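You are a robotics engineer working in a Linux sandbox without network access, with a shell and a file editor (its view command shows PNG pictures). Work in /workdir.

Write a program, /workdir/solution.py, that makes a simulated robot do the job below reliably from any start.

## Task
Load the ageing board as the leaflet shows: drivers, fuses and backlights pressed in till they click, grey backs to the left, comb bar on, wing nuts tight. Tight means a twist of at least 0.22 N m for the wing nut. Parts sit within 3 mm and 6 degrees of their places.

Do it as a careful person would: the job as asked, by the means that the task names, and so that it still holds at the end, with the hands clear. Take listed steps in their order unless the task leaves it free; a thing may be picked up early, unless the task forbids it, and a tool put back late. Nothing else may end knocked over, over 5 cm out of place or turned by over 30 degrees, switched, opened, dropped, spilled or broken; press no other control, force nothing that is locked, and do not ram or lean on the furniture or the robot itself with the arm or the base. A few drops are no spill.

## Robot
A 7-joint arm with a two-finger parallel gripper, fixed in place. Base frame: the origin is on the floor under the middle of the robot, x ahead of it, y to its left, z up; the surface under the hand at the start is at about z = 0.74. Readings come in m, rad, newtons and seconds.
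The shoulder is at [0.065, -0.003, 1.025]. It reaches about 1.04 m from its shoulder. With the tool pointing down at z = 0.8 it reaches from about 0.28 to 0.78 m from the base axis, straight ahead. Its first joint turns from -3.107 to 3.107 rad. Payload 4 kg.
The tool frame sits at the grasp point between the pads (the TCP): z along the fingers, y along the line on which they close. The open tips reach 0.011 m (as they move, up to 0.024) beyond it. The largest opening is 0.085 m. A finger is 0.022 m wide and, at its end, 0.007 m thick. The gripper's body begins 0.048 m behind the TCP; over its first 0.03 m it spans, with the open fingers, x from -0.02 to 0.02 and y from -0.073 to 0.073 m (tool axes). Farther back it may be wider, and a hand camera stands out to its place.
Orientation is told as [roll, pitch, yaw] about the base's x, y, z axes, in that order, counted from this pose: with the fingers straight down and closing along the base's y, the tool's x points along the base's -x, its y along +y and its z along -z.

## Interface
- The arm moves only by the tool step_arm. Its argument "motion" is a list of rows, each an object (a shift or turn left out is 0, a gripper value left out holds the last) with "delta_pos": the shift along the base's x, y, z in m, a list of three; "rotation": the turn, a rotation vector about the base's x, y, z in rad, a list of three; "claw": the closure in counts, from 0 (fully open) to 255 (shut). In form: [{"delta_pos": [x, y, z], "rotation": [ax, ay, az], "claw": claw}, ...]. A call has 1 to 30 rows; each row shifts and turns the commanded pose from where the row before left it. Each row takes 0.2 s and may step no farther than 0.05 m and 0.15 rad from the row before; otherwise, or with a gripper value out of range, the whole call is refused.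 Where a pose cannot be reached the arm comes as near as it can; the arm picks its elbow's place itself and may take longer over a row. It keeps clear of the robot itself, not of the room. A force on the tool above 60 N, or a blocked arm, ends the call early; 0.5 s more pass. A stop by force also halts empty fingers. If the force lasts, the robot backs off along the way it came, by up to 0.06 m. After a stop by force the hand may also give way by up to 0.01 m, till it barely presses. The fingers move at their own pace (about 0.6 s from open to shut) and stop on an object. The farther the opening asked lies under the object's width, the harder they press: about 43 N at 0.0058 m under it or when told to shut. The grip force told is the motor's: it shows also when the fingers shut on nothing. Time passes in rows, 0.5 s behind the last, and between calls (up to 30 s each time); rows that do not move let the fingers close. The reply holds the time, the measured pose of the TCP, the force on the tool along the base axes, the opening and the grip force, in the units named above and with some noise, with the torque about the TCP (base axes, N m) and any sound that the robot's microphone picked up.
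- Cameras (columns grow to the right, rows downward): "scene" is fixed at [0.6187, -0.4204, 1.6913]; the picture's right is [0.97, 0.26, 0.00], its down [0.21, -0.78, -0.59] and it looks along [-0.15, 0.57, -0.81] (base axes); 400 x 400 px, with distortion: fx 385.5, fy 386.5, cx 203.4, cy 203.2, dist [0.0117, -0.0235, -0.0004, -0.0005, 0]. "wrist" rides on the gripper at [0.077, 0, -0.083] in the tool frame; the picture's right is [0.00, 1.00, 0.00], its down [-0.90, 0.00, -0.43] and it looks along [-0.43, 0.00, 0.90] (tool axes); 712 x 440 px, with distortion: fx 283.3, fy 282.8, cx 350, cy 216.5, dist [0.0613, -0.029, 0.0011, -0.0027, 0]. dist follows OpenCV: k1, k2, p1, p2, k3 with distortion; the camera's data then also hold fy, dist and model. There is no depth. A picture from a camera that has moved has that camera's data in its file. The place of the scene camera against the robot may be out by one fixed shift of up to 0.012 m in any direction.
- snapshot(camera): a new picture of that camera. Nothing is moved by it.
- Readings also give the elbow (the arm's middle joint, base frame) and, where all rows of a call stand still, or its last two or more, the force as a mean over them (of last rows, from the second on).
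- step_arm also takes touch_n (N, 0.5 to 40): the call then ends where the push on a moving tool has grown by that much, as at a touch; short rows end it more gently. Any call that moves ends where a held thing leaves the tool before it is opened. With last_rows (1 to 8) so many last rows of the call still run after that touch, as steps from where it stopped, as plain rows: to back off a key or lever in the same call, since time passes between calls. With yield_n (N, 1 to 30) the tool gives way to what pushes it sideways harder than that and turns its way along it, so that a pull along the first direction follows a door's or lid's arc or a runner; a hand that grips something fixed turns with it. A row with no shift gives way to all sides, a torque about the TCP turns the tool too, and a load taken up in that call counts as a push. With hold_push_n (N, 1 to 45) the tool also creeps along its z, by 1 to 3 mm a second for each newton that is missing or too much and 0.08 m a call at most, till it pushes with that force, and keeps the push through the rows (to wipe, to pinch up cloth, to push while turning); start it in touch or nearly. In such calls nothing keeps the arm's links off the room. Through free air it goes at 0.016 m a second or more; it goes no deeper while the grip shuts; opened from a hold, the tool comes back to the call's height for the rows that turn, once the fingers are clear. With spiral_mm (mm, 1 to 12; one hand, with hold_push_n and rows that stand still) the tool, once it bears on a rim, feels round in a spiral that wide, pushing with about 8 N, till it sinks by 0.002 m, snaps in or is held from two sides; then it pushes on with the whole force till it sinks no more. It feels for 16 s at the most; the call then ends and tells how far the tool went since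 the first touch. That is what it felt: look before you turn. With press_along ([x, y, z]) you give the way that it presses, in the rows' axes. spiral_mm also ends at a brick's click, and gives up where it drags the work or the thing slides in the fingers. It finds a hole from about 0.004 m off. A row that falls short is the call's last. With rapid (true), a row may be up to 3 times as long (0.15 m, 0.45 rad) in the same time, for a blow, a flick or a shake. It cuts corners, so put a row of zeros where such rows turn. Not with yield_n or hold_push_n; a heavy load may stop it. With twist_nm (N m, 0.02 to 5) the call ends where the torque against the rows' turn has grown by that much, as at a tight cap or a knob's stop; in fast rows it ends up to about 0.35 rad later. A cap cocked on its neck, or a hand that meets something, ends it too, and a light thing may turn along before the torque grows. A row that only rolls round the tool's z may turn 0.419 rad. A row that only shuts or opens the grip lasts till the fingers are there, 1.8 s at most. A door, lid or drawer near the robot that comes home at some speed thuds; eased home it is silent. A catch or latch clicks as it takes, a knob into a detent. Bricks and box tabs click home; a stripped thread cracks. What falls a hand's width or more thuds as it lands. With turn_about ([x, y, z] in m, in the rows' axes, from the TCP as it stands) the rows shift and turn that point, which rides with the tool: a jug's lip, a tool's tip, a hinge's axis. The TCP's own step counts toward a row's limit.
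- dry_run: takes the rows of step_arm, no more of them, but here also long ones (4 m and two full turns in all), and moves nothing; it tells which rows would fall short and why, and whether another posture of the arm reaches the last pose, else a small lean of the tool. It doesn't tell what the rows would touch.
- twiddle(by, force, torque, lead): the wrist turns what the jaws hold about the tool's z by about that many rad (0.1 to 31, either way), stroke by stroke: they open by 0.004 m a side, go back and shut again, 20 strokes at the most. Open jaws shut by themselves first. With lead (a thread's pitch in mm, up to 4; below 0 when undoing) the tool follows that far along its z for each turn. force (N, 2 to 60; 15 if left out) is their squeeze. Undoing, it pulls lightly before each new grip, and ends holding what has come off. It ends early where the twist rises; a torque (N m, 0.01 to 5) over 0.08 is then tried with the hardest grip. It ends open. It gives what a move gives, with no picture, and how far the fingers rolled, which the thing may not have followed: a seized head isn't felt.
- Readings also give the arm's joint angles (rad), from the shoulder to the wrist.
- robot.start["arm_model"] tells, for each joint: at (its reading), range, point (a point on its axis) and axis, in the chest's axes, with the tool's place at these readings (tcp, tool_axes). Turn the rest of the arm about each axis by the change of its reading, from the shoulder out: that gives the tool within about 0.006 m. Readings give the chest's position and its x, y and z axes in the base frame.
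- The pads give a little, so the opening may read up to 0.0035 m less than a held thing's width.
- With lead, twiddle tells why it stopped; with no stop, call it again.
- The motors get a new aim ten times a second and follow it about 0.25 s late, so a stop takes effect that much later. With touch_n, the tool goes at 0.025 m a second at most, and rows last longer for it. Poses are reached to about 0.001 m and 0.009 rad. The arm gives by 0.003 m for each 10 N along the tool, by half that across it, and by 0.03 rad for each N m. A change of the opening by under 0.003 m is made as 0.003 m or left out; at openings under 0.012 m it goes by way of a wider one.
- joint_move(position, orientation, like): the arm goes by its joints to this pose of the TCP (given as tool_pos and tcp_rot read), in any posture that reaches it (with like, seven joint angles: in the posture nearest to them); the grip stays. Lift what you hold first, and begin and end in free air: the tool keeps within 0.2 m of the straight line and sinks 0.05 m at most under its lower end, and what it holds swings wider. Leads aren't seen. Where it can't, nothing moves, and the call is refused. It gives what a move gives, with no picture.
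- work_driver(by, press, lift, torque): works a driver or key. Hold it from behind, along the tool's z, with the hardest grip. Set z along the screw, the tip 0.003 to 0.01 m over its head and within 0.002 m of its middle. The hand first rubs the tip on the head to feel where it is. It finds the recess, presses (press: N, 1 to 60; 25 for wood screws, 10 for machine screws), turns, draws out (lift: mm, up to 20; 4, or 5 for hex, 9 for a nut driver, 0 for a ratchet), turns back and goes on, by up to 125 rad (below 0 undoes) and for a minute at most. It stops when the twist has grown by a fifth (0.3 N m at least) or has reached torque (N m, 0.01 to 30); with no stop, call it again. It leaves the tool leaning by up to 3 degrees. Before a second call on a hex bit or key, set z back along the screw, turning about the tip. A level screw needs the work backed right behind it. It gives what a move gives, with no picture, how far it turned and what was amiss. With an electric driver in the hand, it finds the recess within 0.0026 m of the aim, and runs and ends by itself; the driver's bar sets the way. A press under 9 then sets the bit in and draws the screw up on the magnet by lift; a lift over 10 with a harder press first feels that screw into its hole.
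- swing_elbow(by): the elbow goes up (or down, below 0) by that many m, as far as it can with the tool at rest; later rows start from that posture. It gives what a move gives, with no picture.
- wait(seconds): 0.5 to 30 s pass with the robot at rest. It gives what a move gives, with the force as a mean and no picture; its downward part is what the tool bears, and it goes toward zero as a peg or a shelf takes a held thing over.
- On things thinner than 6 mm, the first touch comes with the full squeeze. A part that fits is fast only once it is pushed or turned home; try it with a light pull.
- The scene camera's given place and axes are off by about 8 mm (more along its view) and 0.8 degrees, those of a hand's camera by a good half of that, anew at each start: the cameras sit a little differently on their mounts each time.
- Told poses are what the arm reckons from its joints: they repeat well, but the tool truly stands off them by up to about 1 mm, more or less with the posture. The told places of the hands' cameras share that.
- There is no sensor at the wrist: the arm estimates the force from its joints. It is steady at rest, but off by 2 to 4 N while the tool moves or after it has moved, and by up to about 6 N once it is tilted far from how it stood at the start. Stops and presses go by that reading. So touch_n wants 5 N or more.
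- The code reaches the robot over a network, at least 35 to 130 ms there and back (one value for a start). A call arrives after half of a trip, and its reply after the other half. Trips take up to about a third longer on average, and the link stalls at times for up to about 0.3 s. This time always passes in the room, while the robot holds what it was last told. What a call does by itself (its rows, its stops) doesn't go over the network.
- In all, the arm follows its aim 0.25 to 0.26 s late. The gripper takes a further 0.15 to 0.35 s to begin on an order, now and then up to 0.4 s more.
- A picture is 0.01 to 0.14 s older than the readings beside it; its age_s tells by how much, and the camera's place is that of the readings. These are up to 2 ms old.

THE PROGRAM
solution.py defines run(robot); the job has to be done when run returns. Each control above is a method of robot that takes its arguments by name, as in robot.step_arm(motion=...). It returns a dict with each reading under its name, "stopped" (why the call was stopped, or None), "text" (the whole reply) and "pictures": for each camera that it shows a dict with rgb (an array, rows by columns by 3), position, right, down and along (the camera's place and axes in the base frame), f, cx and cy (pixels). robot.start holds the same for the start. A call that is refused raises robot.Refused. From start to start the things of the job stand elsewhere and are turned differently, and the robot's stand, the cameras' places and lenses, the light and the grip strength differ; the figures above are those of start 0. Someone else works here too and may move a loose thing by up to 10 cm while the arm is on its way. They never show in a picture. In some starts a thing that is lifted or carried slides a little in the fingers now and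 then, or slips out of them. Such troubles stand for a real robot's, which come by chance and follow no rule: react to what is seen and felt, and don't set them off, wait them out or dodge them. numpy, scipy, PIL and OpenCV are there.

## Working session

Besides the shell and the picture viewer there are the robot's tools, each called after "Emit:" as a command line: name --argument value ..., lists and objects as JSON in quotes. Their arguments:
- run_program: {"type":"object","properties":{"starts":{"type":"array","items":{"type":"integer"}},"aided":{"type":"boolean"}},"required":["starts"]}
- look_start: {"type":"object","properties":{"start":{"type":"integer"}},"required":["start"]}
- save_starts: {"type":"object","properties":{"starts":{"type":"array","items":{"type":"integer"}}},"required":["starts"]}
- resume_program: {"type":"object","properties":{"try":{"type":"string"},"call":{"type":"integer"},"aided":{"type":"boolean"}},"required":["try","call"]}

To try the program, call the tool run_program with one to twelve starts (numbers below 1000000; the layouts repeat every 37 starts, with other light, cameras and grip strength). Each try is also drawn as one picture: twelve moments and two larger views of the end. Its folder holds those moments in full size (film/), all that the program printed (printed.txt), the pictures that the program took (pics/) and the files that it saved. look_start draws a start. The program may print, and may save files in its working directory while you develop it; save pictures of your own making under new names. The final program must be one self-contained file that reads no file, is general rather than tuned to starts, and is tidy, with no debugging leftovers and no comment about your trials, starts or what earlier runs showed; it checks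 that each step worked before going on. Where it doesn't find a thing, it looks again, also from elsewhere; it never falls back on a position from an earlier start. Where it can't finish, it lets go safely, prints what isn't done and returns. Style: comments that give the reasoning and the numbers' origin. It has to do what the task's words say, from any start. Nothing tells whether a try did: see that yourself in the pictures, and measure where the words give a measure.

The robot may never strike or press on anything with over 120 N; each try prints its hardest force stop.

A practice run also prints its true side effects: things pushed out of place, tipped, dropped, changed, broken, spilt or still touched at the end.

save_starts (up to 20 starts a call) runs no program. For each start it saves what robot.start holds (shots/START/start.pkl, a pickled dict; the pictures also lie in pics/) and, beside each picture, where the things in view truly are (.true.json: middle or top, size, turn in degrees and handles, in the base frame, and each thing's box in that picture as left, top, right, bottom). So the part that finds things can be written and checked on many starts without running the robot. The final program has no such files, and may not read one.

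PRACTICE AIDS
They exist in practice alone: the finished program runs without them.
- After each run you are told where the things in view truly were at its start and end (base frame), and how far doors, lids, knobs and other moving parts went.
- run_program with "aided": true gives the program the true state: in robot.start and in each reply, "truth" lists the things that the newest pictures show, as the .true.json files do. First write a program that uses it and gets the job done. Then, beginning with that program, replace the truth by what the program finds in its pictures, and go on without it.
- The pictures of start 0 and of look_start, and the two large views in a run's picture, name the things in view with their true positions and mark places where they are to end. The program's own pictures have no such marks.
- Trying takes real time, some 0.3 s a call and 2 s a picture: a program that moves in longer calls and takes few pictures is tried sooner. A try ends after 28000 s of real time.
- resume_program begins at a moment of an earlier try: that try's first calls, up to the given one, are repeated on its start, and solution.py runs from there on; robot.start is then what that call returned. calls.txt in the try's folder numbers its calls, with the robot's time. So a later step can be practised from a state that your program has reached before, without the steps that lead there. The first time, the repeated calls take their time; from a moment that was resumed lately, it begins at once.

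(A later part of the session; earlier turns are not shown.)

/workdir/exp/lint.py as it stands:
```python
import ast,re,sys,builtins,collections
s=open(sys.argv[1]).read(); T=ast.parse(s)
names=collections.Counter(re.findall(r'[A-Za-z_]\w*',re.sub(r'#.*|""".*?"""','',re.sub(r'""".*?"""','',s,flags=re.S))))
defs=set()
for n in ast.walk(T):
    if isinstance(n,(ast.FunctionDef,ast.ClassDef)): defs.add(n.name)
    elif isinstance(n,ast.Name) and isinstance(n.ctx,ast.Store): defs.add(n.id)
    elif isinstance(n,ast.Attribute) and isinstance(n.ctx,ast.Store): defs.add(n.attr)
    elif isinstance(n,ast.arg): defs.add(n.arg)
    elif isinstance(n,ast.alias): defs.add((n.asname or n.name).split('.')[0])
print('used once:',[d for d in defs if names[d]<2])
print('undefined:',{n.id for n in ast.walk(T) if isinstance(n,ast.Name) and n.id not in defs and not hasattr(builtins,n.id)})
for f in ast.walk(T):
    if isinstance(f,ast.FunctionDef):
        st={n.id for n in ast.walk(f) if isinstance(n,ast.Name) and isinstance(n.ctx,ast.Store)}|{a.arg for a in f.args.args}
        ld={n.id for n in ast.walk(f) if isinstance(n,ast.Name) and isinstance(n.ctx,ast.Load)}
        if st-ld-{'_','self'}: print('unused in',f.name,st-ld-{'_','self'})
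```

Emit:
run_program --starts '[303,308,309,310,311,312,313,314,315,316,317,318]'

```text
start 303: the program ran to its end; ended at 2070 s after 937 calls; force stops 0; side effects: none; picture: runs/066_start303/film.png
truly, at the start (base frame, m): blue comb bar middle [0.422, 0.124, 0.747], turned 140.0 degrees; silver spacer tube middle [0.79, 0.062, 0.785], turned -45.0 degrees; silver spacer tube middle [0.846, 0.005, 0.785], turned -45.0 degrees; white plug-in backlight middle [0.317, 0.418, 0.786], turned -45.0 degrees; white plug-in backlight middle [0.326, 0.515, 0.786], turned -45.0 degrees; white plug-in backlight middle [0.312, 0.317, 0.786], turned -45.0 degrees; green plug-in backlight middle [0.22, 0.409, 0.786], turned -45.0 degrees; green plug-in backlight middle [0.418, 0.423, 0.786], turned -45.0 degrees; green plug-in backlight middle [0.271, 0.464, 0.786], turned -45.0 degrees; orange plug-in backlight middle [0.372, 0.469, 0.786], turned -45.0 degrees; orange plug-in backlight middle [0.365, 0.37, 0.786], turned -45.0 degrees; orange plug-in backlight middle [0.266, 0.363, 0.786], turned -45.0 degrees; green driver block middle [0.682, -0.154, 0.747], turned 26.0 degrees; orange driver block middle [0.556, -0.022, 0.747], turned -18.0 degrees; white driver block middle [0.568, 0.057, 0.747], turned -40.0 degrees; purple fuse middle [0.703, -0.004, 0.757], turned -45.0 degrees
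truly, at the end (base frame, m): blue comb bar middle [0.571, 0.218, 0.851], turned 135.0 degrees; silver spacer tube middle [0.473, 0.316, 0.803], turned -45.0 degrees; silver spacer tube middle [0.67, 0.118, 0.803], turned 45.0 degrees; white plug-in backlight middle [0.516, 0.273, 0.807], turned -45.0 degrees; white plug-in backlight middle [0.534, 0.254, 0.806], turned -45.0 degrees; white plug-in backlight middle [0.497, 0.291, 0.806], turned -45.0 degrees; green plug-in backlight middle [0.571, 0.218, 0.806], turned -45.0 degrees; green plug-in backlight middle [0.553, 0.236, 0.806], turned -45.0 degrees; green plug-in backlight middle [0.589, 0.199, 0.806], turned -45.0 degrees; orange plug-in backlight middle [0.644, 0.144, 0.806], turned -45.0 degrees; orange plug-in backlight middle [0.608, 0.181, 0.806], turned -45.0 degrees; orange plug-in backlight middle [0.626, 0.163, 0.806], turned -45.0 degrees; green driver block middle [0.52, 0.19, 0.779], turned -45.0 degrees; orange driver block middle [0.575, 0.135, 0.779], turned -45.0 degrees; white driver block middle [0.465, 0.245, 0.779], turned -45.0 degrees; purple fuse middle [0.49, 0.22, 0.775], turned -45.0 degrees
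The board is loaded.

start 308: the program ran to its end; ended at 1650 s after 813 calls; force stops 0; side effects: none; picture: runs/066_start308/film.png
truly, at the start (base frame, m): blue comb bar middle [0.44, 0.244, 0.747], turned 117.0 degrees; silver spacer tube middle [0.79, 0.203, 0.785], turned -45.0 degrees; silver spacer tube middle [0.846, 0.146, 0.785], turned -45.0 degrees; white plug-in backlight middle [0.317, 0.559, 0.786], turned -45.0 degrees; white plug-in backlight middle [0.326, 0.657, 0.786], turned -45.0 degrees; white plug-in backlight middle [0.312, 0.459, 0.786], turned -45.0 degrees; green plug-in backlight middle [0.22, 0.551, 0.786], turned -45.0 degrees; green plug-in backlight middle [0.418, 0.565, 0.786], turned -45.0 degrees; green plug-in backlight middle [0.271, 0.605, 0.786], turned -45.0 degrees; orange plug-in backlight middle [0.372, 0.611, 0.786], turned -45.0 degrees; orange plug-in backlight middle [0.365, 0.512, 0.786], turned -45.0 degrees; orange plug-in backlight middle [0.266, 0.505, 0.786], turned -45.0 degrees; green driver block middle [0.868, -0.003, 0.747], turned 174.0 degrees; orange driver block middle [0.656, -0.037, 0.747], turned 143.0 degrees; white driver block middle [0.598, 0.059, 0.747], turned 80.0 degrees; purple fuse middle [0.703, 0.138, 0.757], turned -45.0 degrees
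truly, at the end (base frame, m): blue comb bar middle [0.572, 0.359, 0.851], turned -45.0 degrees; silver spacer tube middle [0.472, 0.458, 0.803], turned -45.0 degrees; silver spacer tube middle [0.671, 0.26, 0.803], turned -106.0 degrees; white plug-in backlight middle [0.516, 0.414, 0.806], turned -45.0 degrees; white plug-in backlight middle [0.534, 0.396, 0.806], turned -45.0 degrees; white plug-in backlight middle [0.498, 0.433, 0.806], turned -45.0 degrees; green plug-in backlight middle [0.571, 0.359, 0.806], turned -45.0 degrees; green plug-in backlight middle [0.553, 0.377, 0.806], turned -45.0 degrees; green plug-in backlight middle [0.589, 0.34, 0.806], turned -45.0 degrees; orange plug-in backlight middle [0.645, 0.285, 0.806], turned -45.0 degrees; orange plug-in backlight middle [0.608, 0.322, 0.806], turned -45.0 degrees; orange plug-in backlight middle [0.627, 0.304, 0.806], turned -45.0 degrees; green driver block middle [0.52, 0.332, 0.779], turned -45.0 degrees; orange driver block middle [0.575, 0.276, 0.779], turned 135.0 degrees; white driver block middle [0.465, 0.387, 0.779], turned -45.0 degrees; purple fuse middle [0.49, 0.361, 0.775], turned -45.0 degrees
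The board is loaded.

start 309: the program ran to its end; ended at 1903 s after 940 calls; force stops 0; side effects: none; picture: runs/066_start309/film.png
truly, at the start (base frame, m): blue comb bar middle [0.364, 0.253, 0.747], turned -35.0 degrees; silver spacer tube middle [0.754, 0.168, 0.785], turned -45.0 degrees; silver spacer tube middle [0.811, 0.111, 0.785], turned -45.0 degrees; white plug-in backlight middle [0.282, 0.524, 0.786], turned -45.0 degrees; white plug-in backlight middle [0.291, 0.621, 0.786], turned -45.0 degrees; white plug-in backlight middle [0.277, 0.423, 0.786], turned -45.0 degrees; green plug-in backlight middle [0.185, 0.515, 0.786], turned -45.0 degrees; green plug-in backlight middle [0.383, 0.53, 0.786], turned -45.0 degrees; green plug-in backlight middle [0.236, 0.57, 0.786], turned -45.0 degrees; orange plug-in backlight middle [0.337, 0.575, 0.786], turned -45.0 degrees; orange plug-in backlight middle [0.33, 0.476, 0.786], turned -45.0 degrees; orange plug-in backlight middle [0.231, 0.469, 0.786], turned -45.0 degrees; green driver block middle [0.724, 0.3, 0.747], turned -171.0 degrees; orange driver block middle [0.871, 0.3, 0.747], turned 145.0 degrees; white driver block middle [0.783, 0.145, 0.751], turned -179.0 degrees; purple fuse middle [0.668, 0.102, 0.757], turned -45.0 degrees
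truly, at the end (base frame, m): blue comb bar middle [0.537, 0.324, 0.851], turned -45.0 degrees; silver spacer tube middle [0.437, 0.423, 0.803], turned -39.0 degrees; silver spacer tube middle [0.636, 0.225, 0.803], turned -75.0 degrees; white plug-in backlight middle [0.481, 0.379, 0.807], turned -45.0 degrees; white plug-in backlight middle [0.499, 0.36, 0.807], turned -45.0 degrees; white plug-in backlight middle [0.462, 0.397, 0.806], turned -45.0 degrees; green plug-in backlight middle [0.535, 0.323, 0.806], turned -45.0 degrees; green plug-in backlight middle [0.518, 0.342, 0.807], turned -45.0 degrees; green plug-in backlight middle [0.554, 0.305, 0.806], turned -45.0 degrees; orange plug-in backlight middle [0.609, 0.25, 0.806], turned -45.0 degrees; orange plug-in backlight middle [0.573, 0.287, 0.806], turned -45.0 degrees; orange plug-in backlight middle [0.591, 0.268, 0.806], turned -45.0 degrees; green driver block middle [0.484, 0.296, 0.779], turned -45.0 degrees; orange driver block middle [0.54, 0.241, 0.779], turned -44.0 degrees; white driver block middle [0.429, 0.351, 0.779], turned -45.0 degrees; purple fuse middle [0.455, 0.326, 0.775], turned -45.0 degrees
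The board is loaded.

start 310: the program ran to its end; ended at 1783 s after 914 calls; force stops 0; side effects: none; picture: runs/066_start310/film.png
truly, at the start (base frame, m): blue comb bar middle [0.296, 0.35, 0.747], turned -34.0 degrees; silver spacer tube middle [0.719, 0.274, 0.785], turned -45.0 degrees; silver spacer tube middle [0.776, 0.217, 0.785], turned -45.0 degrees; white plug-in backlight middle [0.247, 0.63, 0.786], turned -45.0 degrees; white plug-in backlight middle [0.255, 0.727, 0.786], turned -45.0 degrees; white plug-in backlight middle [0.241, 0.529, 0.786], turned -45.0 degrees; green plug-in backlight middle [0.149, 0.621, 0.786], turned -45.0 degrees; green plug-in backlight middle [0.347, 0.636, 0.786], turned -45.0 degrees; green plug-in backlight middle [0.201, 0.676, 0.786], turned -45.0 degrees; orange plug-in backlight middle [0.301, 0.682, 0.786], turned -45.0 degrees; orange plug-in backlight middle [0.294, 0.583, 0.786], turned -45.0 degrees; orange plug-in backlight middle [0.195, 0.575, 0.786], turned -45.0 degrees; green driver block middle [0.395, 0.373, 0.747], turned -99.0 degrees; orange driver block middle [0.659, 0.286, 0.75], turned -45.0 degrees; white driver block middle [0.828, 0.241, 0.747], turned 63.0 degrees; purple fuse middle [0.633, 0.208, 0.757], turned -45.0 degrees
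truly, at the end (base frame, m): blue comb bar middle [0.501, 0.43, 0.851], turned 135.0 degrees; silver spacer tube middle [0.6, 0.331, 0.803], turned -49.0 degrees; white plug-in backlight middle [0.446, 0.485, 0.806], turned -45.0 degrees; white plug-in backlight middle [0.463, 0.466, 0.806], turned -45.0 degrees; white plug-in backlight middle [0.427, 0.503, 0.806], turned -45.0 degrees; green plug-in backlight middle [0.5, 0.43, 0.806], turned -45.0 degrees; green plug-in backlight middle [0.482, 0.448, 0.806], turned -45.0 degrees; green plug-in backlight middle [0.519, 0.411, 0.806], turned -45.0 degrees; orange plug-in backlight middle [0.574, 0.356, 0.806], turned -45.0 degrees; orange plug-in backlight middle [0.537, 0.393, 0.806], turned -45.0 degrees; orange plug-in backlight middle [0.555, 0.374, 0.806], turned -45.0 degrees; green driver block middle [0.449, 0.402, 0.779], turned -45.0 degrees; orange driver block middle [0.504, 0.347, 0.779], turned 135.0 degrees; white driver block middle [0.394, 0.457, 0.779], turned 135.0 degrees; purple fuse middle [0.419, 0.432, 0.775], turned 135.0 degrees; purple fuse middle [0.474, 0.377, 0.775], turned -45.0 degrees
The board is loaded.

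start 311: the program ran to its end; ended at 2217 s after 1056 calls; force stops 0; side effects: none; picture: runs/066_start311/film.png
truly, at the start (base frame, m): blue comb bar middle [0.449, 0.158, 0.747], turned 146.0 degrees; silver spacer tube middle [0.754, 0.168, 0.785], turned -45.0 degrees; silver spacer tube middle [0.811, 0.111, 0.785], turned -45.0 degrees; white plug-in backlight middle [0.282, 0.524, 0.786], turned -45.0 degrees; white plug-in backlight middle [0.291, 0.621, 0.786], turned -45.0 degrees; white plug-in backlight middle [0.277, 0.423, 0.786], turned -45.0 degrees; green plug-in backlight middle [0.185, 0.515, 0.786], turned -45.0 degrees; green plug-in backlight middle [0.383, 0.529, 0.786], turned -45.0 degrees; green plug-in backlight middle [0.236, 0.57, 0.786], turned -45.0 degrees; orange plug-in backlight middle [0.337, 0.575, 0.786], turned -45.0 degrees; orange plug-in backlight middle [0.33, 0.476, 0.786], turned -45.0 degrees; orange plug-in backlight middle [0.231, 0.469, 0.786], turned -45.0 degrees; green driver block middle [0.626, 0.422, 0.747], turned -122.0 degrees; orange driver block middle [0.82, -0.072, 0.747], turned -93.0 degrees; white driver block middle [0.687, 0.165, 0.751], turned 161.0 degrees; purple fuse middle [0.668, 0.102, 0.757], turned -45.0 degrees
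truly, at the end (base frame, m): blue comb bar middle [0.537, 0.324, 0.851], turned 135.0 degrees; silver spacer tube middle [0.438, 0.423, 0.803], turned -45.0 degrees; silver spacer tube middle [0.635, 0.225, 0.803], turned -75.0 degrees; white plug-in backlight middle [0.481, 0.379, 0.806], turned -45.0 degrees; white plug-in backlight middle [0.499, 0.36, 0.806], turned -45.0 degrees; white plug-in backlight middle [0.462, 0.397, 0.806], turned -45.0 degrees; green plug-in backlight middle [0.536, 0.324, 0.806], turned -45.0 degrees; green plug-in backlight middle [0.517, 0.342, 0.806], turned -45.0 degrees; green plug-in backlight middle [0.554, 0.305, 0.806], turned -45.0 degrees; orange plug-in backlight middle [0.609, 0.25, 0.806], turned -45.0 degrees; orange plug-in backlight middle [0.573, 0.287, 0.806], turned -45.0 degrees; orange plug-in backlight middle [0.591, 0.268, 0.807], turned -45.0 degrees; green driver block middle [0.484, 0.296, 0.779], turned -45.0 degrees; orange driver block middle [0.54, 0.241, 0.779], turned -45.0 degrees; white driver block middle [0.429, 0.351, 0.779], turned 135.0 degrees; purple fuse middle [0.454, 0.326, 0.775], turned -45.0 degrees
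The board is loaded.

start 312: the program ran to its end; ended at 1648 s after 830 calls; force stops 0; side effects: none; picture: runs/066_start312/film.png
truly, at the start (base frame, m): blue comb bar middle [0.337, 0.272, 0.747], turned -57.0 degrees; silver spacer tube middle [0.719, 0.203, 0.785], turned -45.0 degrees; silver spacer tube middle [0.776, 0.146, 0.785], turned -45.0 degrees; white plug-in backlight middle [0.247, 0.559, 0.786], turned -45.0 degrees; white plug-in backlight middle [0.255, 0.657, 0.786], turned -45.0 degrees; white plug-in backlight middle [0.241, 0.459, 0.786], turned -45.0 degrees; green plug-in backlight middle [0.149, 0.551, 0.786], turned -45.0 degrees; green plug-in backlight middle [0.347, 0.565, 0.786], turned -45.0 degrees; green plug-in backlight middle [0.201, 0.605, 0.786], turned -45.0 degrees; orange plug-in backlight middle [0.301, 0.611, 0.786], turned -45.0 degrees; orange plug-in backlight middle [0.294, 0.512, 0.786], turned -45.0 degrees; orange plug-in backlight middle [0.195, 0.505, 0.786], turned -45.0 degrees; green driver block middle [0.685, -0.081, 0.747], turned 39.0 degrees; orange driver block middle [0.782, 0.254, 0.747], turned -143.0 degrees; white driver block middle [0.882, 0.197, 0.747], turned 61.0 degrees; purple fuse middle [0.633, 0.138, 0.757], turned -45.0 degrees
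truly, at the end (base frame, m): blue comb bar middle [0.501, 0.359, 0.851], turned 135.0 degrees; silver spacer tube middle [0.6, 0.26, 0.803], turned -55.0 degrees; white plug-in backlight middle [0.445, 0.414, 0.806], turned -45.0 degrees; white plug-in backlight middle [0.464, 0.396, 0.807], turned -45.0 degrees; white plug-in backlight middle [0.427, 0.432, 0.806], turned -45.0 degrees; green plug-in backlight middle [0.501, 0.359, 0.807], turned -45.0 degrees; green plug-in backlight middle [0.482, 0.377, 0.806], turned -45.0 degrees; green plug-in backlight middle [0.519, 0.341, 0.806], turned -45.0 degrees; orange plug-in backlight middle [0.574, 0.286, 0.807], turned -45.0 degrees; orange plug-in backlight middle [0.537, 0.322, 0.806], turned -45.0 degrees; orange plug-in backlight middle [0.556, 0.304, 0.806], turned -45.0 degrees; green driver block middle [0.449, 0.332, 0.779], turned -45.0 degrees; orange driver block middle [0.504, 0.276, 0.779], turned -45.0 degrees; white driver block middle [0.394, 0.387, 0.779], turned 135.0 degrees; purple fuse middle [0.419, 0.361, 0.775], turned 135.0 degrees; purple fuse middle [0.474, 0.306, 0.775], turned -45.0 degrees
The board is loaded.

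start 313: the program ran to its end; ended at 1621 s after 810 calls; force stops 0; side effects: none; picture: runs/066_start313/film.png
truly, at the start (base frame, m): blue comb bar middle [0.398, 0.228, 0.747], turned 149.0 degrees; silver spacer tube middle [0.754, 0.168, 0.785], turned -45.0 degrees; silver spacer tube middle [0.811, 0.111, 0.785], turned -45.0 degrees; white plug-in backlight middle [0.282, 0.524, 0.786], turned -45.0 degrees; white plug-in backlight middle [0.291, 0.621, 0.786], turned -45.0 degrees; white plug-in backlight middle [0.277, 0.423, 0.786], turned -45.0 degrees; green plug-in backlight middle [0.185, 0.515, 0.786], turned -45.0 degrees; green plug-in backlight middle [0.383, 0.529, 0.786], turned -45.0 degrees; green plug-in backlight middle [0.236, 0.57, 0.786], turned -45.0 degrees; orange plug-in backlight middle [0.337, 0.575, 0.786], turned -45.0 degrees; orange plug-in backlight middle [0.33, 0.476, 0.786], turned -45.0 degrees; orange plug-in backlight middle [0.231, 0.469, 0.786], turned -45.0 degrees; green driver block middle [0.535, 0.095, 0.747], turned 103.0 degrees; orange driver block middle [0.597, 0.131, 0.747], turned -19.0 degrees; white driver block middle [0.712, -0.127, 0.747], turned -127.0 degrees; purple fuse middle [0.668, 0.102, 0.757], turned -45.0 degrees
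truly, at the end (base frame, m): blue comb bar middle [0.536, 0.324, 0.851], turned 135.0 degrees; silver spacer tube middle [0.437, 0.423, 0.803], turned -45.0 degrees; silver spacer tube middle [0.635, 0.225, 0.803], turned -83.0 degrees; white plug-in backlight middle [0.48, 0.379, 0.806], turned -45.0 degrees; white plug-in backlight middle [0.499, 0.36, 0.806], turned -45.0 degrees; white plug-in backlight middle [0.462, 0.397, 0.806], turned -45.0 degrees; green plug-in backlight middle [0.536, 0.324, 0.806], turned -45.0 degrees; green plug-in backlight middle [0.517, 0.342, 0.806], turned -45.0 degrees; green plug-in backlight middle [0.554, 0.305, 0.806], turned -45.0 degrees; orange plug-in backlight middle [0.609, 0.25, 0.806], turned -45.0 degrees; orange plug-in backlight middle [0.572, 0.287, 0.806], turned -45.0 degrees; orange plug-in backlight middle [0.591, 0.268, 0.806], turned -45.0 degrees; green driver block middle [0.484, 0.296, 0.779], turned -45.0 degrees; orange driver block middle [0.54, 0.241, 0.779], turned -45.0 degrees; white driver block middle [0.429, 0.351, 0.779], turned -45.0 degrees; purple fuse middle [0.455, 0.326, 0.775], turned -45.0 degrees
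The board is loaded.

start 314: the program ran to its end; ended at 1812 s after 891 calls; force stops 0; side effects: none; picture: runs/066_start314/film.png
truly, at the start (base frame, m): blue comb bar middle [0.416, 0.194, 0.747], turned -23.0 degrees; silver spacer tube middle [0.79, 0.132, 0.785], turned -45.0 degrees; silver spacer tube middle [0.846, 0.076, 0.785], turned -45.0 degrees; white plug-in backlight middle [0.317, 0.489, 0.786], turned -45.0 degrees; white plug-in backlight middle [0.326, 0.586, 0.786], turned -45.0 degrees; white plug-in backlight middle [0.312, 0.388, 0.786], turned -45.0 degrees; green plug-in backlight middle [0.22, 0.48, 0.786], turned -45.0 degrees; green plug-in backlight middle [0.418, 0.494, 0.786], turned -45.0 degrees; green plug-in backlight middle [0.271, 0.535, 0.786], turned -45.0 degrees; orange plug-in backlight middle [0.372, 0.54, 0.786], turned -45.0 degrees; orange plug-in backlight middle [0.365, 0.441, 0.786], turned -45.0 degrees; orange plug-in backlight middle [0.266, 0.434, 0.786], turned -45.0 degrees; green driver block middle [0.586, 0.059, 0.747], turned 152.0 degrees; orange driver block middle [0.843, 0.279, 0.747], turned -102.0 degrees; white driver block middle [0.772, 0.221, 0.747], turned 27.0 degrees; purple fuse middle [0.703, 0.067, 0.757], turned -45.0 degrees
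truly, at the end (base frame, m): blue comb bar middle [0.572, 0.288, 0.851], turned -45.0 degrees; silver spacer tube middle [0.472, 0.388, 0.803], turned -46.0 degrees; silver spacer tube middle [0.671, 0.19, 0.803], turned -105.0 degrees; white plug-in backlight middle [0.516, 0.343, 0.806], turned -45.0 degrees; white plug-in backlight middle [0.535, 0.325, 0.806], turned -45.0 degrees; white plug-in backlight middle [0.497, 0.362, 0.806], turned -45.0 degrees; green plug-in backlight middle [0.571, 0.288, 0.807], turned -45.0 degrees; green plug-in backlight middle [0.553, 0.306, 0.806], turned -45.0 degrees; green plug-in backlight middle [0.59, 0.27, 0.806], turned -45.0 degrees; orange plug-in backlight middle [0.644, 0.215, 0.806], turned -45.0 degrees; orange plug-in backlight middle [0.608, 0.252, 0.806], turned -45.0 degrees; orange plug-in backlight middle [0.626, 0.233, 0.806], turned -45.0 degrees; green driver block middle [0.52, 0.261, 0.779], turned -45.0 degrees; orange driver block middle [0.575, 0.206, 0.779], turned -45.0 degrees; white driver block middle [0.465, 0.316, 0.779], turned -45.0 degrees; purple fuse middle [0.49, 0.291, 0.775], turned -45.0 degrees
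The board is loaded.

start 315: the program ran to its end; ended at 1637 s after 812 calls; force stops 0; side effects: none; picture: runs/066_start315/film.png
truly, at the start (base frame, m): blue comb bar middle [0.392, 0.21, 0.747], turned -52.0 degrees; silver spacer tube middle [0.754, 0.168, 0.785], turned -45.0 degrees; silver spacer tube middle [0.811, 0.111, 0.785], turned -45.0 degrees; white plug-in backlight middle [0.282, 0.524, 0.786], turned -45.0 degrees; white plug-in backlight middle [0.291, 0.621, 0.786], turned -45.0 degrees; white plug-in backlight middle [0.277, 0.423, 0.786], turned -45.0 degrees; green plug-in backlight middle [0.185, 0.515, 0.786], turned -45.0 degrees; green plug-in backlight middle [0.383, 0.529, 0.786], turned -45.0 degrees; green plug-in backlight middle [0.236, 0.57, 0.786], turned -45.0 degrees; orange plug-in backlight middle [0.337, 0.575, 0.786], turned -45.0 degrees; orange plug-in backlight middle [0.33, 0.476, 0.786], turned -45.0 degrees; orange plug-in backlight middle [0.231, 0.469, 0.786], turned -45.0 degrees; green driver block middle [0.634, -0.036, 0.747], turned -18.0 degrees; orange driver block middle [0.539, 0.077, 0.747], turned -106.0 degrees; white driver block middle [0.786, 0.19, 0.75], turned -131.0 degrees; purple fuse middle [0.668, 0.102, 0.757], turned -45.0 degrees
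truly, at the end (base frame, m): blue comb bar middle [0.536, 0.324, 0.851], turned -45.0 degrees; silver spacer tube middle [0.437, 0.423, 0.803], turned -45.0 degrees; silver spacer tube middle [0.635, 0.225, 0.803], turned -75.0 degrees; white plug-in backlight middle [0.481, 0.379, 0.806], turned -45.0 degrees; white plug-in backlight middle [0.499, 0.361, 0.807], turned -45.0 degrees; white plug-in backlight middle [0.463, 0.398, 0.806], turned -45.0 degrees; green plug-in backlight middle [0.536, 0.323, 0.806], turned -45.0 degrees; green plug-in backlight middle [0.518, 0.342, 0.806], turned -45.0 degrees; green plug-in backlight middle [0.554, 0.305, 0.806], turned -45.0 degrees; orange plug-in backlight middle [0.61, 0.25, 0.806], turned -45.0 degrees; orange plug-in backlight middle [0.572, 0.287, 0.806], turned -45.0 degrees; orange plug-in backlight middle [0.591, 0.268, 0.806], turned -45.0 degrees; green driver block middle [0.484, 0.296, 0.779], turned -45.0 degrees; orange driver block middle [0.54, 0.241, 0.779], turned -45.0 degrees; white driver block middle [0.429, 0.351, 0.779], turned -45.0 degrees; purple fuse middle [0.454, 0.326, 0.775], turned -45.0 degrees
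The board is loaded.

start 316: the program ran to its end; ended at 1893 s after 901 calls; force stops 0; side effects: none; picture: runs/066_start316/film.png
truly, at the start (base frame, m): blue comb bar middle [0.352, 0.172, 0.747], turned -50.0 degrees; silver spacer tube middle [0.684, 0.168, 0.785], turned -45.0 degrees; silver spacer tube middle [0.74, 0.111, 0.785], turned -45.0 degrees; white plug-in backlight middle [0.211, 0.524, 0.786], turned -45.0 degrees; white plug-in backlight middle [0.22, 0.621, 0.786], turned -45.0 degrees; white plug-in backlight middle [0.206, 0.423, 0.786], turned -45.0 degrees; green plug-in backlight middle [0.114, 0.515, 0.786], turned -45.0 degrees; green plug-in backlight middle [0.312, 0.529, 0.786], turned -45.0 degrees; green plug-in backlight middle [0.165, 0.57, 0.786], turned -45.0 degrees; orange plug-in backlight middle [0.266, 0.575, 0.786], turned -45.0 degrees; orange plug-in backlight middle [0.259, 0.476, 0.786], turned -45.0 degrees; orange plug-in backlight middle [0.16, 0.469, 0.786], turned -45.0 degrees; green driver block middle [0.68, 0.312, 0.747], turned 48.0 degrees; orange driver block middle [0.419, 0.187, 0.747], turned -33.0 degrees; white driver block middle [0.751, 0.158, 0.749], turned -134.0 degrees; purple fuse middle [0.597, 0.102, 0.757], turned -45.0 degrees
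truly, at the end (base frame, m): blue comb bar middle [0.466, 0.324, 0.851], turned -45.0 degrees; silver spacer tube middle [0.367, 0.423, 0.803], turned -45.0 degrees; silver spacer tube middle [0.565, 0.225, 0.803], turned -75.0 degrees; white plug-in backlight middle [0.41, 0.379, 0.806], turned -45.0 degrees; white plug-in backlight middle [0.429, 0.361, 0.807], turned -46.0 degrees; white plug-in backlight middle [0.392, 0.398, 0.806], turned -45.0 degrees; green plug-in backlight middle [0.465, 0.324, 0.806], turned -45.0 degrees; green plug-in backlight middle [0.447, 0.342, 0.806], turned -45.0 degrees; green plug-in backlight middle [0.483, 0.305, 0.806], turned -45.0 degrees; orange plug-in backlight middle [0.539, 0.25, 0.806], turned -45.0 degrees; orange plug-in backlight middle [0.502, 0.287, 0.807], turned -45.0 degrees; orange plug-in backlight middle [0.52, 0.268, 0.806], turned -45.0 degrees; green driver block middle [0.414, 0.296, 0.779], turned -45.0 degrees; orange driver block middle [0.469, 0.241, 0.779], turned -45.0 degrees; white driver block middle [0.359, 0.351, 0.779], turned 135.0 degrees; purple fuse middle [0.384, 0.326, 0.775], turned 135.0 degrees
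The board is loaded.

start 317: the program ran to its end; ended at 1768 s after 866 calls; force stops 0; side effects: none; picture: runs/066_start317/film.png
truly, at the start (base frame, m): blue comb bar middle [0.322, 0.214, 0.747], turned -32.0 degrees; silver spacer tube middle [0.719, 0.132, 0.785], turned -45.0 degrees; silver spacer tube middle [0.776, 0.076, 0.785], turned -45.0 degrees; white plug-in backlight middle [0.247, 0.489, 0.786], turned -45.0 degrees; white plug-in backlight middle [0.255, 0.586, 0.786], turned -45.0 degrees; white plug-in backlight middle [0.241, 0.388, 0.786], turned -45.0 degrees; green plug-in backlight middle [0.149, 0.48, 0.786], turned -45.0 degrees; green plug-in backlight middle [0.347, 0.494, 0.786], turned -45.0 degrees; green plug-in backlight middle [0.201, 0.535, 0.786], turned -45.0 degrees; orange plug-in backlight middle [0.301, 0.54, 0.786], turned -45.0 degrees; orange plug-in backlight middle [0.294, 0.441, 0.786], turned -45.0 degrees; orange plug-in backlight middle [0.195, 0.434, 0.786], turned -45.0 degrees; green driver block middle [0.665, -0.171, 0.747], turned -67.0 degrees; orange driver block middle [0.702, -0.133, 0.747], turned 12.0 degrees; white driver block middle [0.902, 0.019, 0.747], turned -10.0 degrees; purple fuse middle [0.633, 0.067, 0.757], turned -45.0 degrees
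truly, at the end (base frame, m): blue comb bar middle [0.501, 0.289, 0.851], turned -45.0 degrees; silver spacer tube middle [0.401, 0.387, 0.803], turned -45.0 degrees; silver spacer tube middle [0.599, 0.189, 0.803], turned -75.0 degrees; white plug-in backlight middle [0.445, 0.343, 0.806], turned -45.0 degrees; white plug-in backlight middle [0.463, 0.325, 0.806], turned -45.0 degrees; white plug-in backlight middle [0.427, 0.361, 0.806], turned -45.0 degrees; green plug-in backlight middle [0.5, 0.288, 0.807], turned -45.0 degrees; green plug-in backlight middle [0.482, 0.307, 0.806], turned -45.0 degrees; green plug-in backlight middle [0.519, 0.27, 0.807], turned -45.0 degrees; orange plug-in backlight middle [0.574, 0.214, 0.806], turned -45.0 degrees; orange plug-in backlight middle [0.537, 0.251, 0.806], turned -45.0 degrees; orange plug-in backlight middle [0.555, 0.233, 0.806], turned -45.0 degrees; green driver block middle [0.449, 0.261, 0.779], turned -45.0 degrees; orange driver block middle [0.504, 0.206, 0.779], turned -45.0 degrees; white driver block middle [0.394, 0.316, 0.779], turned -45.0 degrees; purple fuse middle [0.419, 0.291, 0.775], turned -45.0 degrees
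The board is loaded.

start 318: the program ran to its end; ended at 2119 s after 1011 calls; force stops 0; side effects: none; picture: runs/066_start318/film.png
truly, at the start (base frame, m): blue comb bar middle [0.355, -0.121, 0.747], turned -95.0 degrees; silver spacer tube middle [0.552, -0.415, 0.785], turned -90.0 degrees; silver spacer tube middle [0.552, -0.495, 0.785], turned -90.0 degrees; white plug-in backlight middle [0.47, 0.171, 0.786], turned -90.0 degrees; white plug-in backlight middle [0.545, 0.234, 0.786], turned -90.0 degrees; white plug-in backlight middle [0.395, 0.104, 0.786], turned -90.0 degrees; green plug-in backlight middle [0.395, 0.234, 0.786], turned -90.0 degrees; green plug-in backlight middle [0.545, 0.104, 0.786], turned -90.0 degrees; green plug-in backlight middle [0.47, 0.236, 0.786], turned -90.0 degrees; orange plug-in backlight middle [0.545, 0.169, 0.786], turned -90.0 degrees; orange plug-in backlight middle [0.47, 0.104, 0.786], turned -90.0 degrees; orange plug-in backlight middle [0.395, 0.169, 0.786], turned -90.0 degrees; green driver block middle [0.46, -0.556, 0.749], turned -173.0 degrees; orange driver block middle [0.531, -0.607, 0.747], turned 80.0 degrees; white driver block middle [0.599, -0.187, 0.747], turned 27.0 degrees; purple fuse middle [0.445, -0.4, 0.757], turned -90.0 degrees
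truly, at the end (base frame, m): blue comb bar middle [0.508, -0.15, 0.851], turned -90.0 degrees; silver spacer tube middle [0.509, -0.289, 0.803], turned -120.0 degrees; white plug-in backlight middle [0.508, -0.072, 0.806], turned -90.0 degrees; white plug-in backlight middle [0.508, -0.098, 0.806], turned -90.0 degrees; green plug-in backlight middle [0.508, -0.15, 0.806], turned -90.0 degrees; green plug-in backlight middle [0.507, -0.124, 0.806], turned -90.0 degrees; green plug-in backlight middle [0.508, -0.176, 0.806], turned -90.0 degrees; orange plug-in backlight middle [0.508, -0.254, 0.807], turned -90.0 degrees; orange plug-in backlight middle [0.507, -0.202, 0.807], turned -90.0 degrees; orange plug-in backlight middle [0.508, -0.228, 0.807], turned -90.0 degrees; green driver block middle [0.452, -0.133, 0.779], turned -91.0 degrees; orange driver block middle [0.452, -0.211, 0.779], turned -90.0 degrees; white driver block middle [0.452, -0.055, 0.779], turned 90.0 degrees; purple fuse middle [0.452, -0.091, 0.775], turned -90.0 degrees; purple fuse middle [0.452, -0.168, 0.775], turned -90.0 degrees; purple fuse middle [0.452, -0.246, 0.775], turned -90.0 degrees
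The board is loaded.
```

```bash
cd /workdir && python sm.py 066 | cut -c1-520; awk 'length>120{print FILENAME":"FNR}' src/*.py; cat src/*.py > /tmp/s.py; python exp/lint.py /tmp/s.py; cat src/*.py > solution.py; python -m py_compile solution.py; sed -n 1,45p solution.py; grep -n -i "open(\|pickle\|truth\|trial\|start [0-9]\|debug\|TODO" solution.py
```

```text
## 066_start303 t 2070 unwinds 0 forcestops 0 
  fuse green zone #279: (w5 d5.0 0>-0H) !is not in the fingers as i#294 x0.81 (w5 d8.5 -10>-10H) 
  fuse orange zone #322: (w5 d7.7 20>20H) miss pushT 
  left wing nut #624: NOPLAN SHOVE x0.76 (w37 d3.8 -5>57s) !is not in the fingers as i#643 x0.78 (w37 d3.2 -5>58s) !is not in the fingers as i#659 x0.76 (w38 d6.1 -5>-5s) x0.67 (w38 d4.6 55>-37s) x0.71 (w38 d10.7 0>-0H) 
## 066_start308 t 1650 unwinds 0 forcestops 0 
## 066_start309 t 1903 unwinds 0 forcestops 0 
  white driver #98: NOPLAN SHOVE ASIDE-spacer slip#103 x0.82 NOPLAN SHOVE ASIDE-spacer x0.72 (w30 d5.6 10>10s) x0.97 (w30 d4.5 50>-40s) x0.99 (w14 d10.9 -35>55H) 
  left wing nut #631: (w38 d6.5 -40>22s) x0.86 (w38 d10.7 -0>-0H) slip#663 x0.80 (w38 d3.5 20>-39s) x0.87 (w38 d3.0 -40>52s) x0.87 (w38 d10.7 0>-0H) 
## 066_start310 t 1783 unwinds 0 forcestops 0 
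  white driver #87: NOPLAN SHOVE ASIDE-spacer x0.71 (w22 d3.2 55>-35s) x0.93 (w14 d11.0 -40>50H) 
## 066_start311 t 2217 unwinds 0 forcestops 0 
  left wing nut #541: (w38 d3.6 -10>52s) SHOVE x0.87 (w37 d3.5 0>-0s) x0.88 (w37 d3.6 0>64s) slip#590 x0.82 NOPLAN SHOVE x0.87 NOPLAN SHOVE x0.86 NOPLAN SHOVE x0.89 NOPLAN SHOVE x0.87 NOPLAN SHOVE ...(w38 d10.7 0>-0H)
  right wing nut #879: NOPLAN SHOVE x0.87 (w37 d2.3 20>19s) SHOVE x0.87 (w38 d4.5 -20>-20s) x0.87 (w38 d4.4 -40>54s) x0.85 (w38 d10.7 0>-0H) 
## 066_start312 t 1648 unwinds 0 forcestops 0 
  green driver #141: (w24 d10.5 -10>-10s) !is not where it was#144 x0.98 (w24 d10.8 -5>-5s) x0.94 (w24 d7.3 60>-30H) 
  orange card 1 #427: (w3 d10.9 0>-0H) slip#433 x0.94 (w3 d10.9 0>-0H) 
  right spacer tube #525: (w18 d10.7 15>15H) slip#532 x0.75 (w18 d10.7 20>20H) 
## 066_start313 t 1621 unwinds 0 forcestops 0 
  fuse white zone #234: (w5 d9.2 -5>-5H) slip#241 x0.89 (w5 d6.9 -5r-11>-5H) 
## 066_start314 t 1812 unwinds 0 forcestops 0 
  orange driver #235: NOPLAN SHOVE NOPLAN NOPLAN NOPLAN x0.95 (w30 d5.0 20>20s) x0.97 (w24 d9.4 65>-25H) 
  right wing nut #737: (w38 d3.6 -10>52s) SHOVE x0.83 (w37 d3.7 0>64s) !is not in the fingers as i#760 x0.87 (w37 d3.6 -0>1s) !is not in the fingers as i#775 x0.89 (w38 d4.4 -0>62s) SHOVE x0.83 (w38 d9.1 -0>-0H) 
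## 066_start315 t 1637 unwinds 0 forcestops 0 
## 066_start316 t 1893 unwinds 0 forcestops 0 
  left wing nut #583: (w38 d3.0 35>-27s) SHOVE x x0.85 NOPLAN SHOVE x0.87 (w37 d3.9 -0>-0s) x0.85 (w37 d3.2 -5>58s) slip#652 x0.93 (w38 d4.2 -40>53s) x0.78 (w38 d10.7 -0>-0H) 
## 066_start317 t 1768 unwinds 0 forcestops 0 
## 066_start318 t 2119 unwinds 0 forcestops 0 
  white driver #97: (w24 d10.8 10>10s) x0.90 (w30 d4.7 50>-40s) x0.97 (w14 d11.0 5>5s) x0.89 (w14 d11.0 50>-40H) slip#186 x0.96 (w22 d5.1 -35>55s) x0.96 (w14 d11.0 10>10s) x0.99 (w14 d10.9 50>-40H) 
  left wing nut #644: (w38 d3.3 5>67s) SHOVE x0.82 (w38 d6.6 0>-0s) slip#669 x0.83 (w37 d2.1 -5>-3s) SHOVE x0.85 NOPLAN SHOVE x0.78 (w37 d3.5 0>0s) x0.82 (w37 d3.2 -30>45s) slip#751 x0.84 (w38 d4.0 -35>57s) x0.78 (w38 d10.7 -0>-0H) 
used once: ['__call__', '__matmul__', '__getitem__', '__add__']
undefined: {'trouble', 'refusal'}
"""Loads the ageing board in the leaflet's order: three drivers, three fuses and nine backlights are
pressed in till they click, two spacer tubes and the comb bar go over the studs, and two wing nuts
are screwed down tight.

Everything is found with the hand camera, by fitting models of known size to the edges in its
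pictures (View, Model, Bench, Eyes). Each part is looked at again just before it is taken, once more
in the hand, and after it is let go. Planner chooses the grasps, Mover the ways, and Job checks each
step by touch, sound and sight; after a trouble it frees the hand, finds the part again and starts
afresh. Lengths are in m and angles in rad, unless they are marked as mm or degrees.
"""

import bisect
import contextlib
import functools
import itertools
from collections import namedtuple

import cv2
import numpy as np
from scipy.ndimage import maximum_filter1d
from scipy.optimize import linear_sum_assignment
from scipy.spatial import ConvexHull
from scipy.spatial.transform import Rotation

MM = 1e-3
DEG = np.pi / 180
EX, EY, UP = np.eye(3)


class Trouble(Exception):
    """A step did not come out as it should."""


TROUBLES = (Trouble, IndexError, ValueError, cv2.error)     # an odd picture can also upset the arithmetic


# ---------------------------------------------------------------- geometry

def turn(vector):
    """The rotation matrix of a rotation vector."""
    return cv2.Rodrigues(np.asarray(vector, float))[0]


def turn_between(a, b):
    """The rotation vector (base axes) that takes orientation a to orientation b."""
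474:    trial = list(poses(10))
476:               for p, q in zip(trial, trial[1:]))
```

```bash
cd /workdir && sed -i 's/    trial = list(poses(10))/    rough = list(poses(10))/; s/zip(trial, trial\[1:\])/zip(rough, rough[1:])/' src/30_arm.py && cat src/*.py > solution.py && python -m py_compile solution.py && python exp/lint.py solution.py && grep -n "rough\b" solution.py | grep -v through && cp solution.py old/solution_067.py && md5sum solution.py
```

```text
used once: ['__matmul__', '__getitem__', '__call__', '__add__']
undefined: {'refusal', 'trouble'}
474:    rough = list(poses(10))
476:               for p, q in zip(rough, rough[1:]))
4396e193a382956ece2299a6110e4293  solution.py
```

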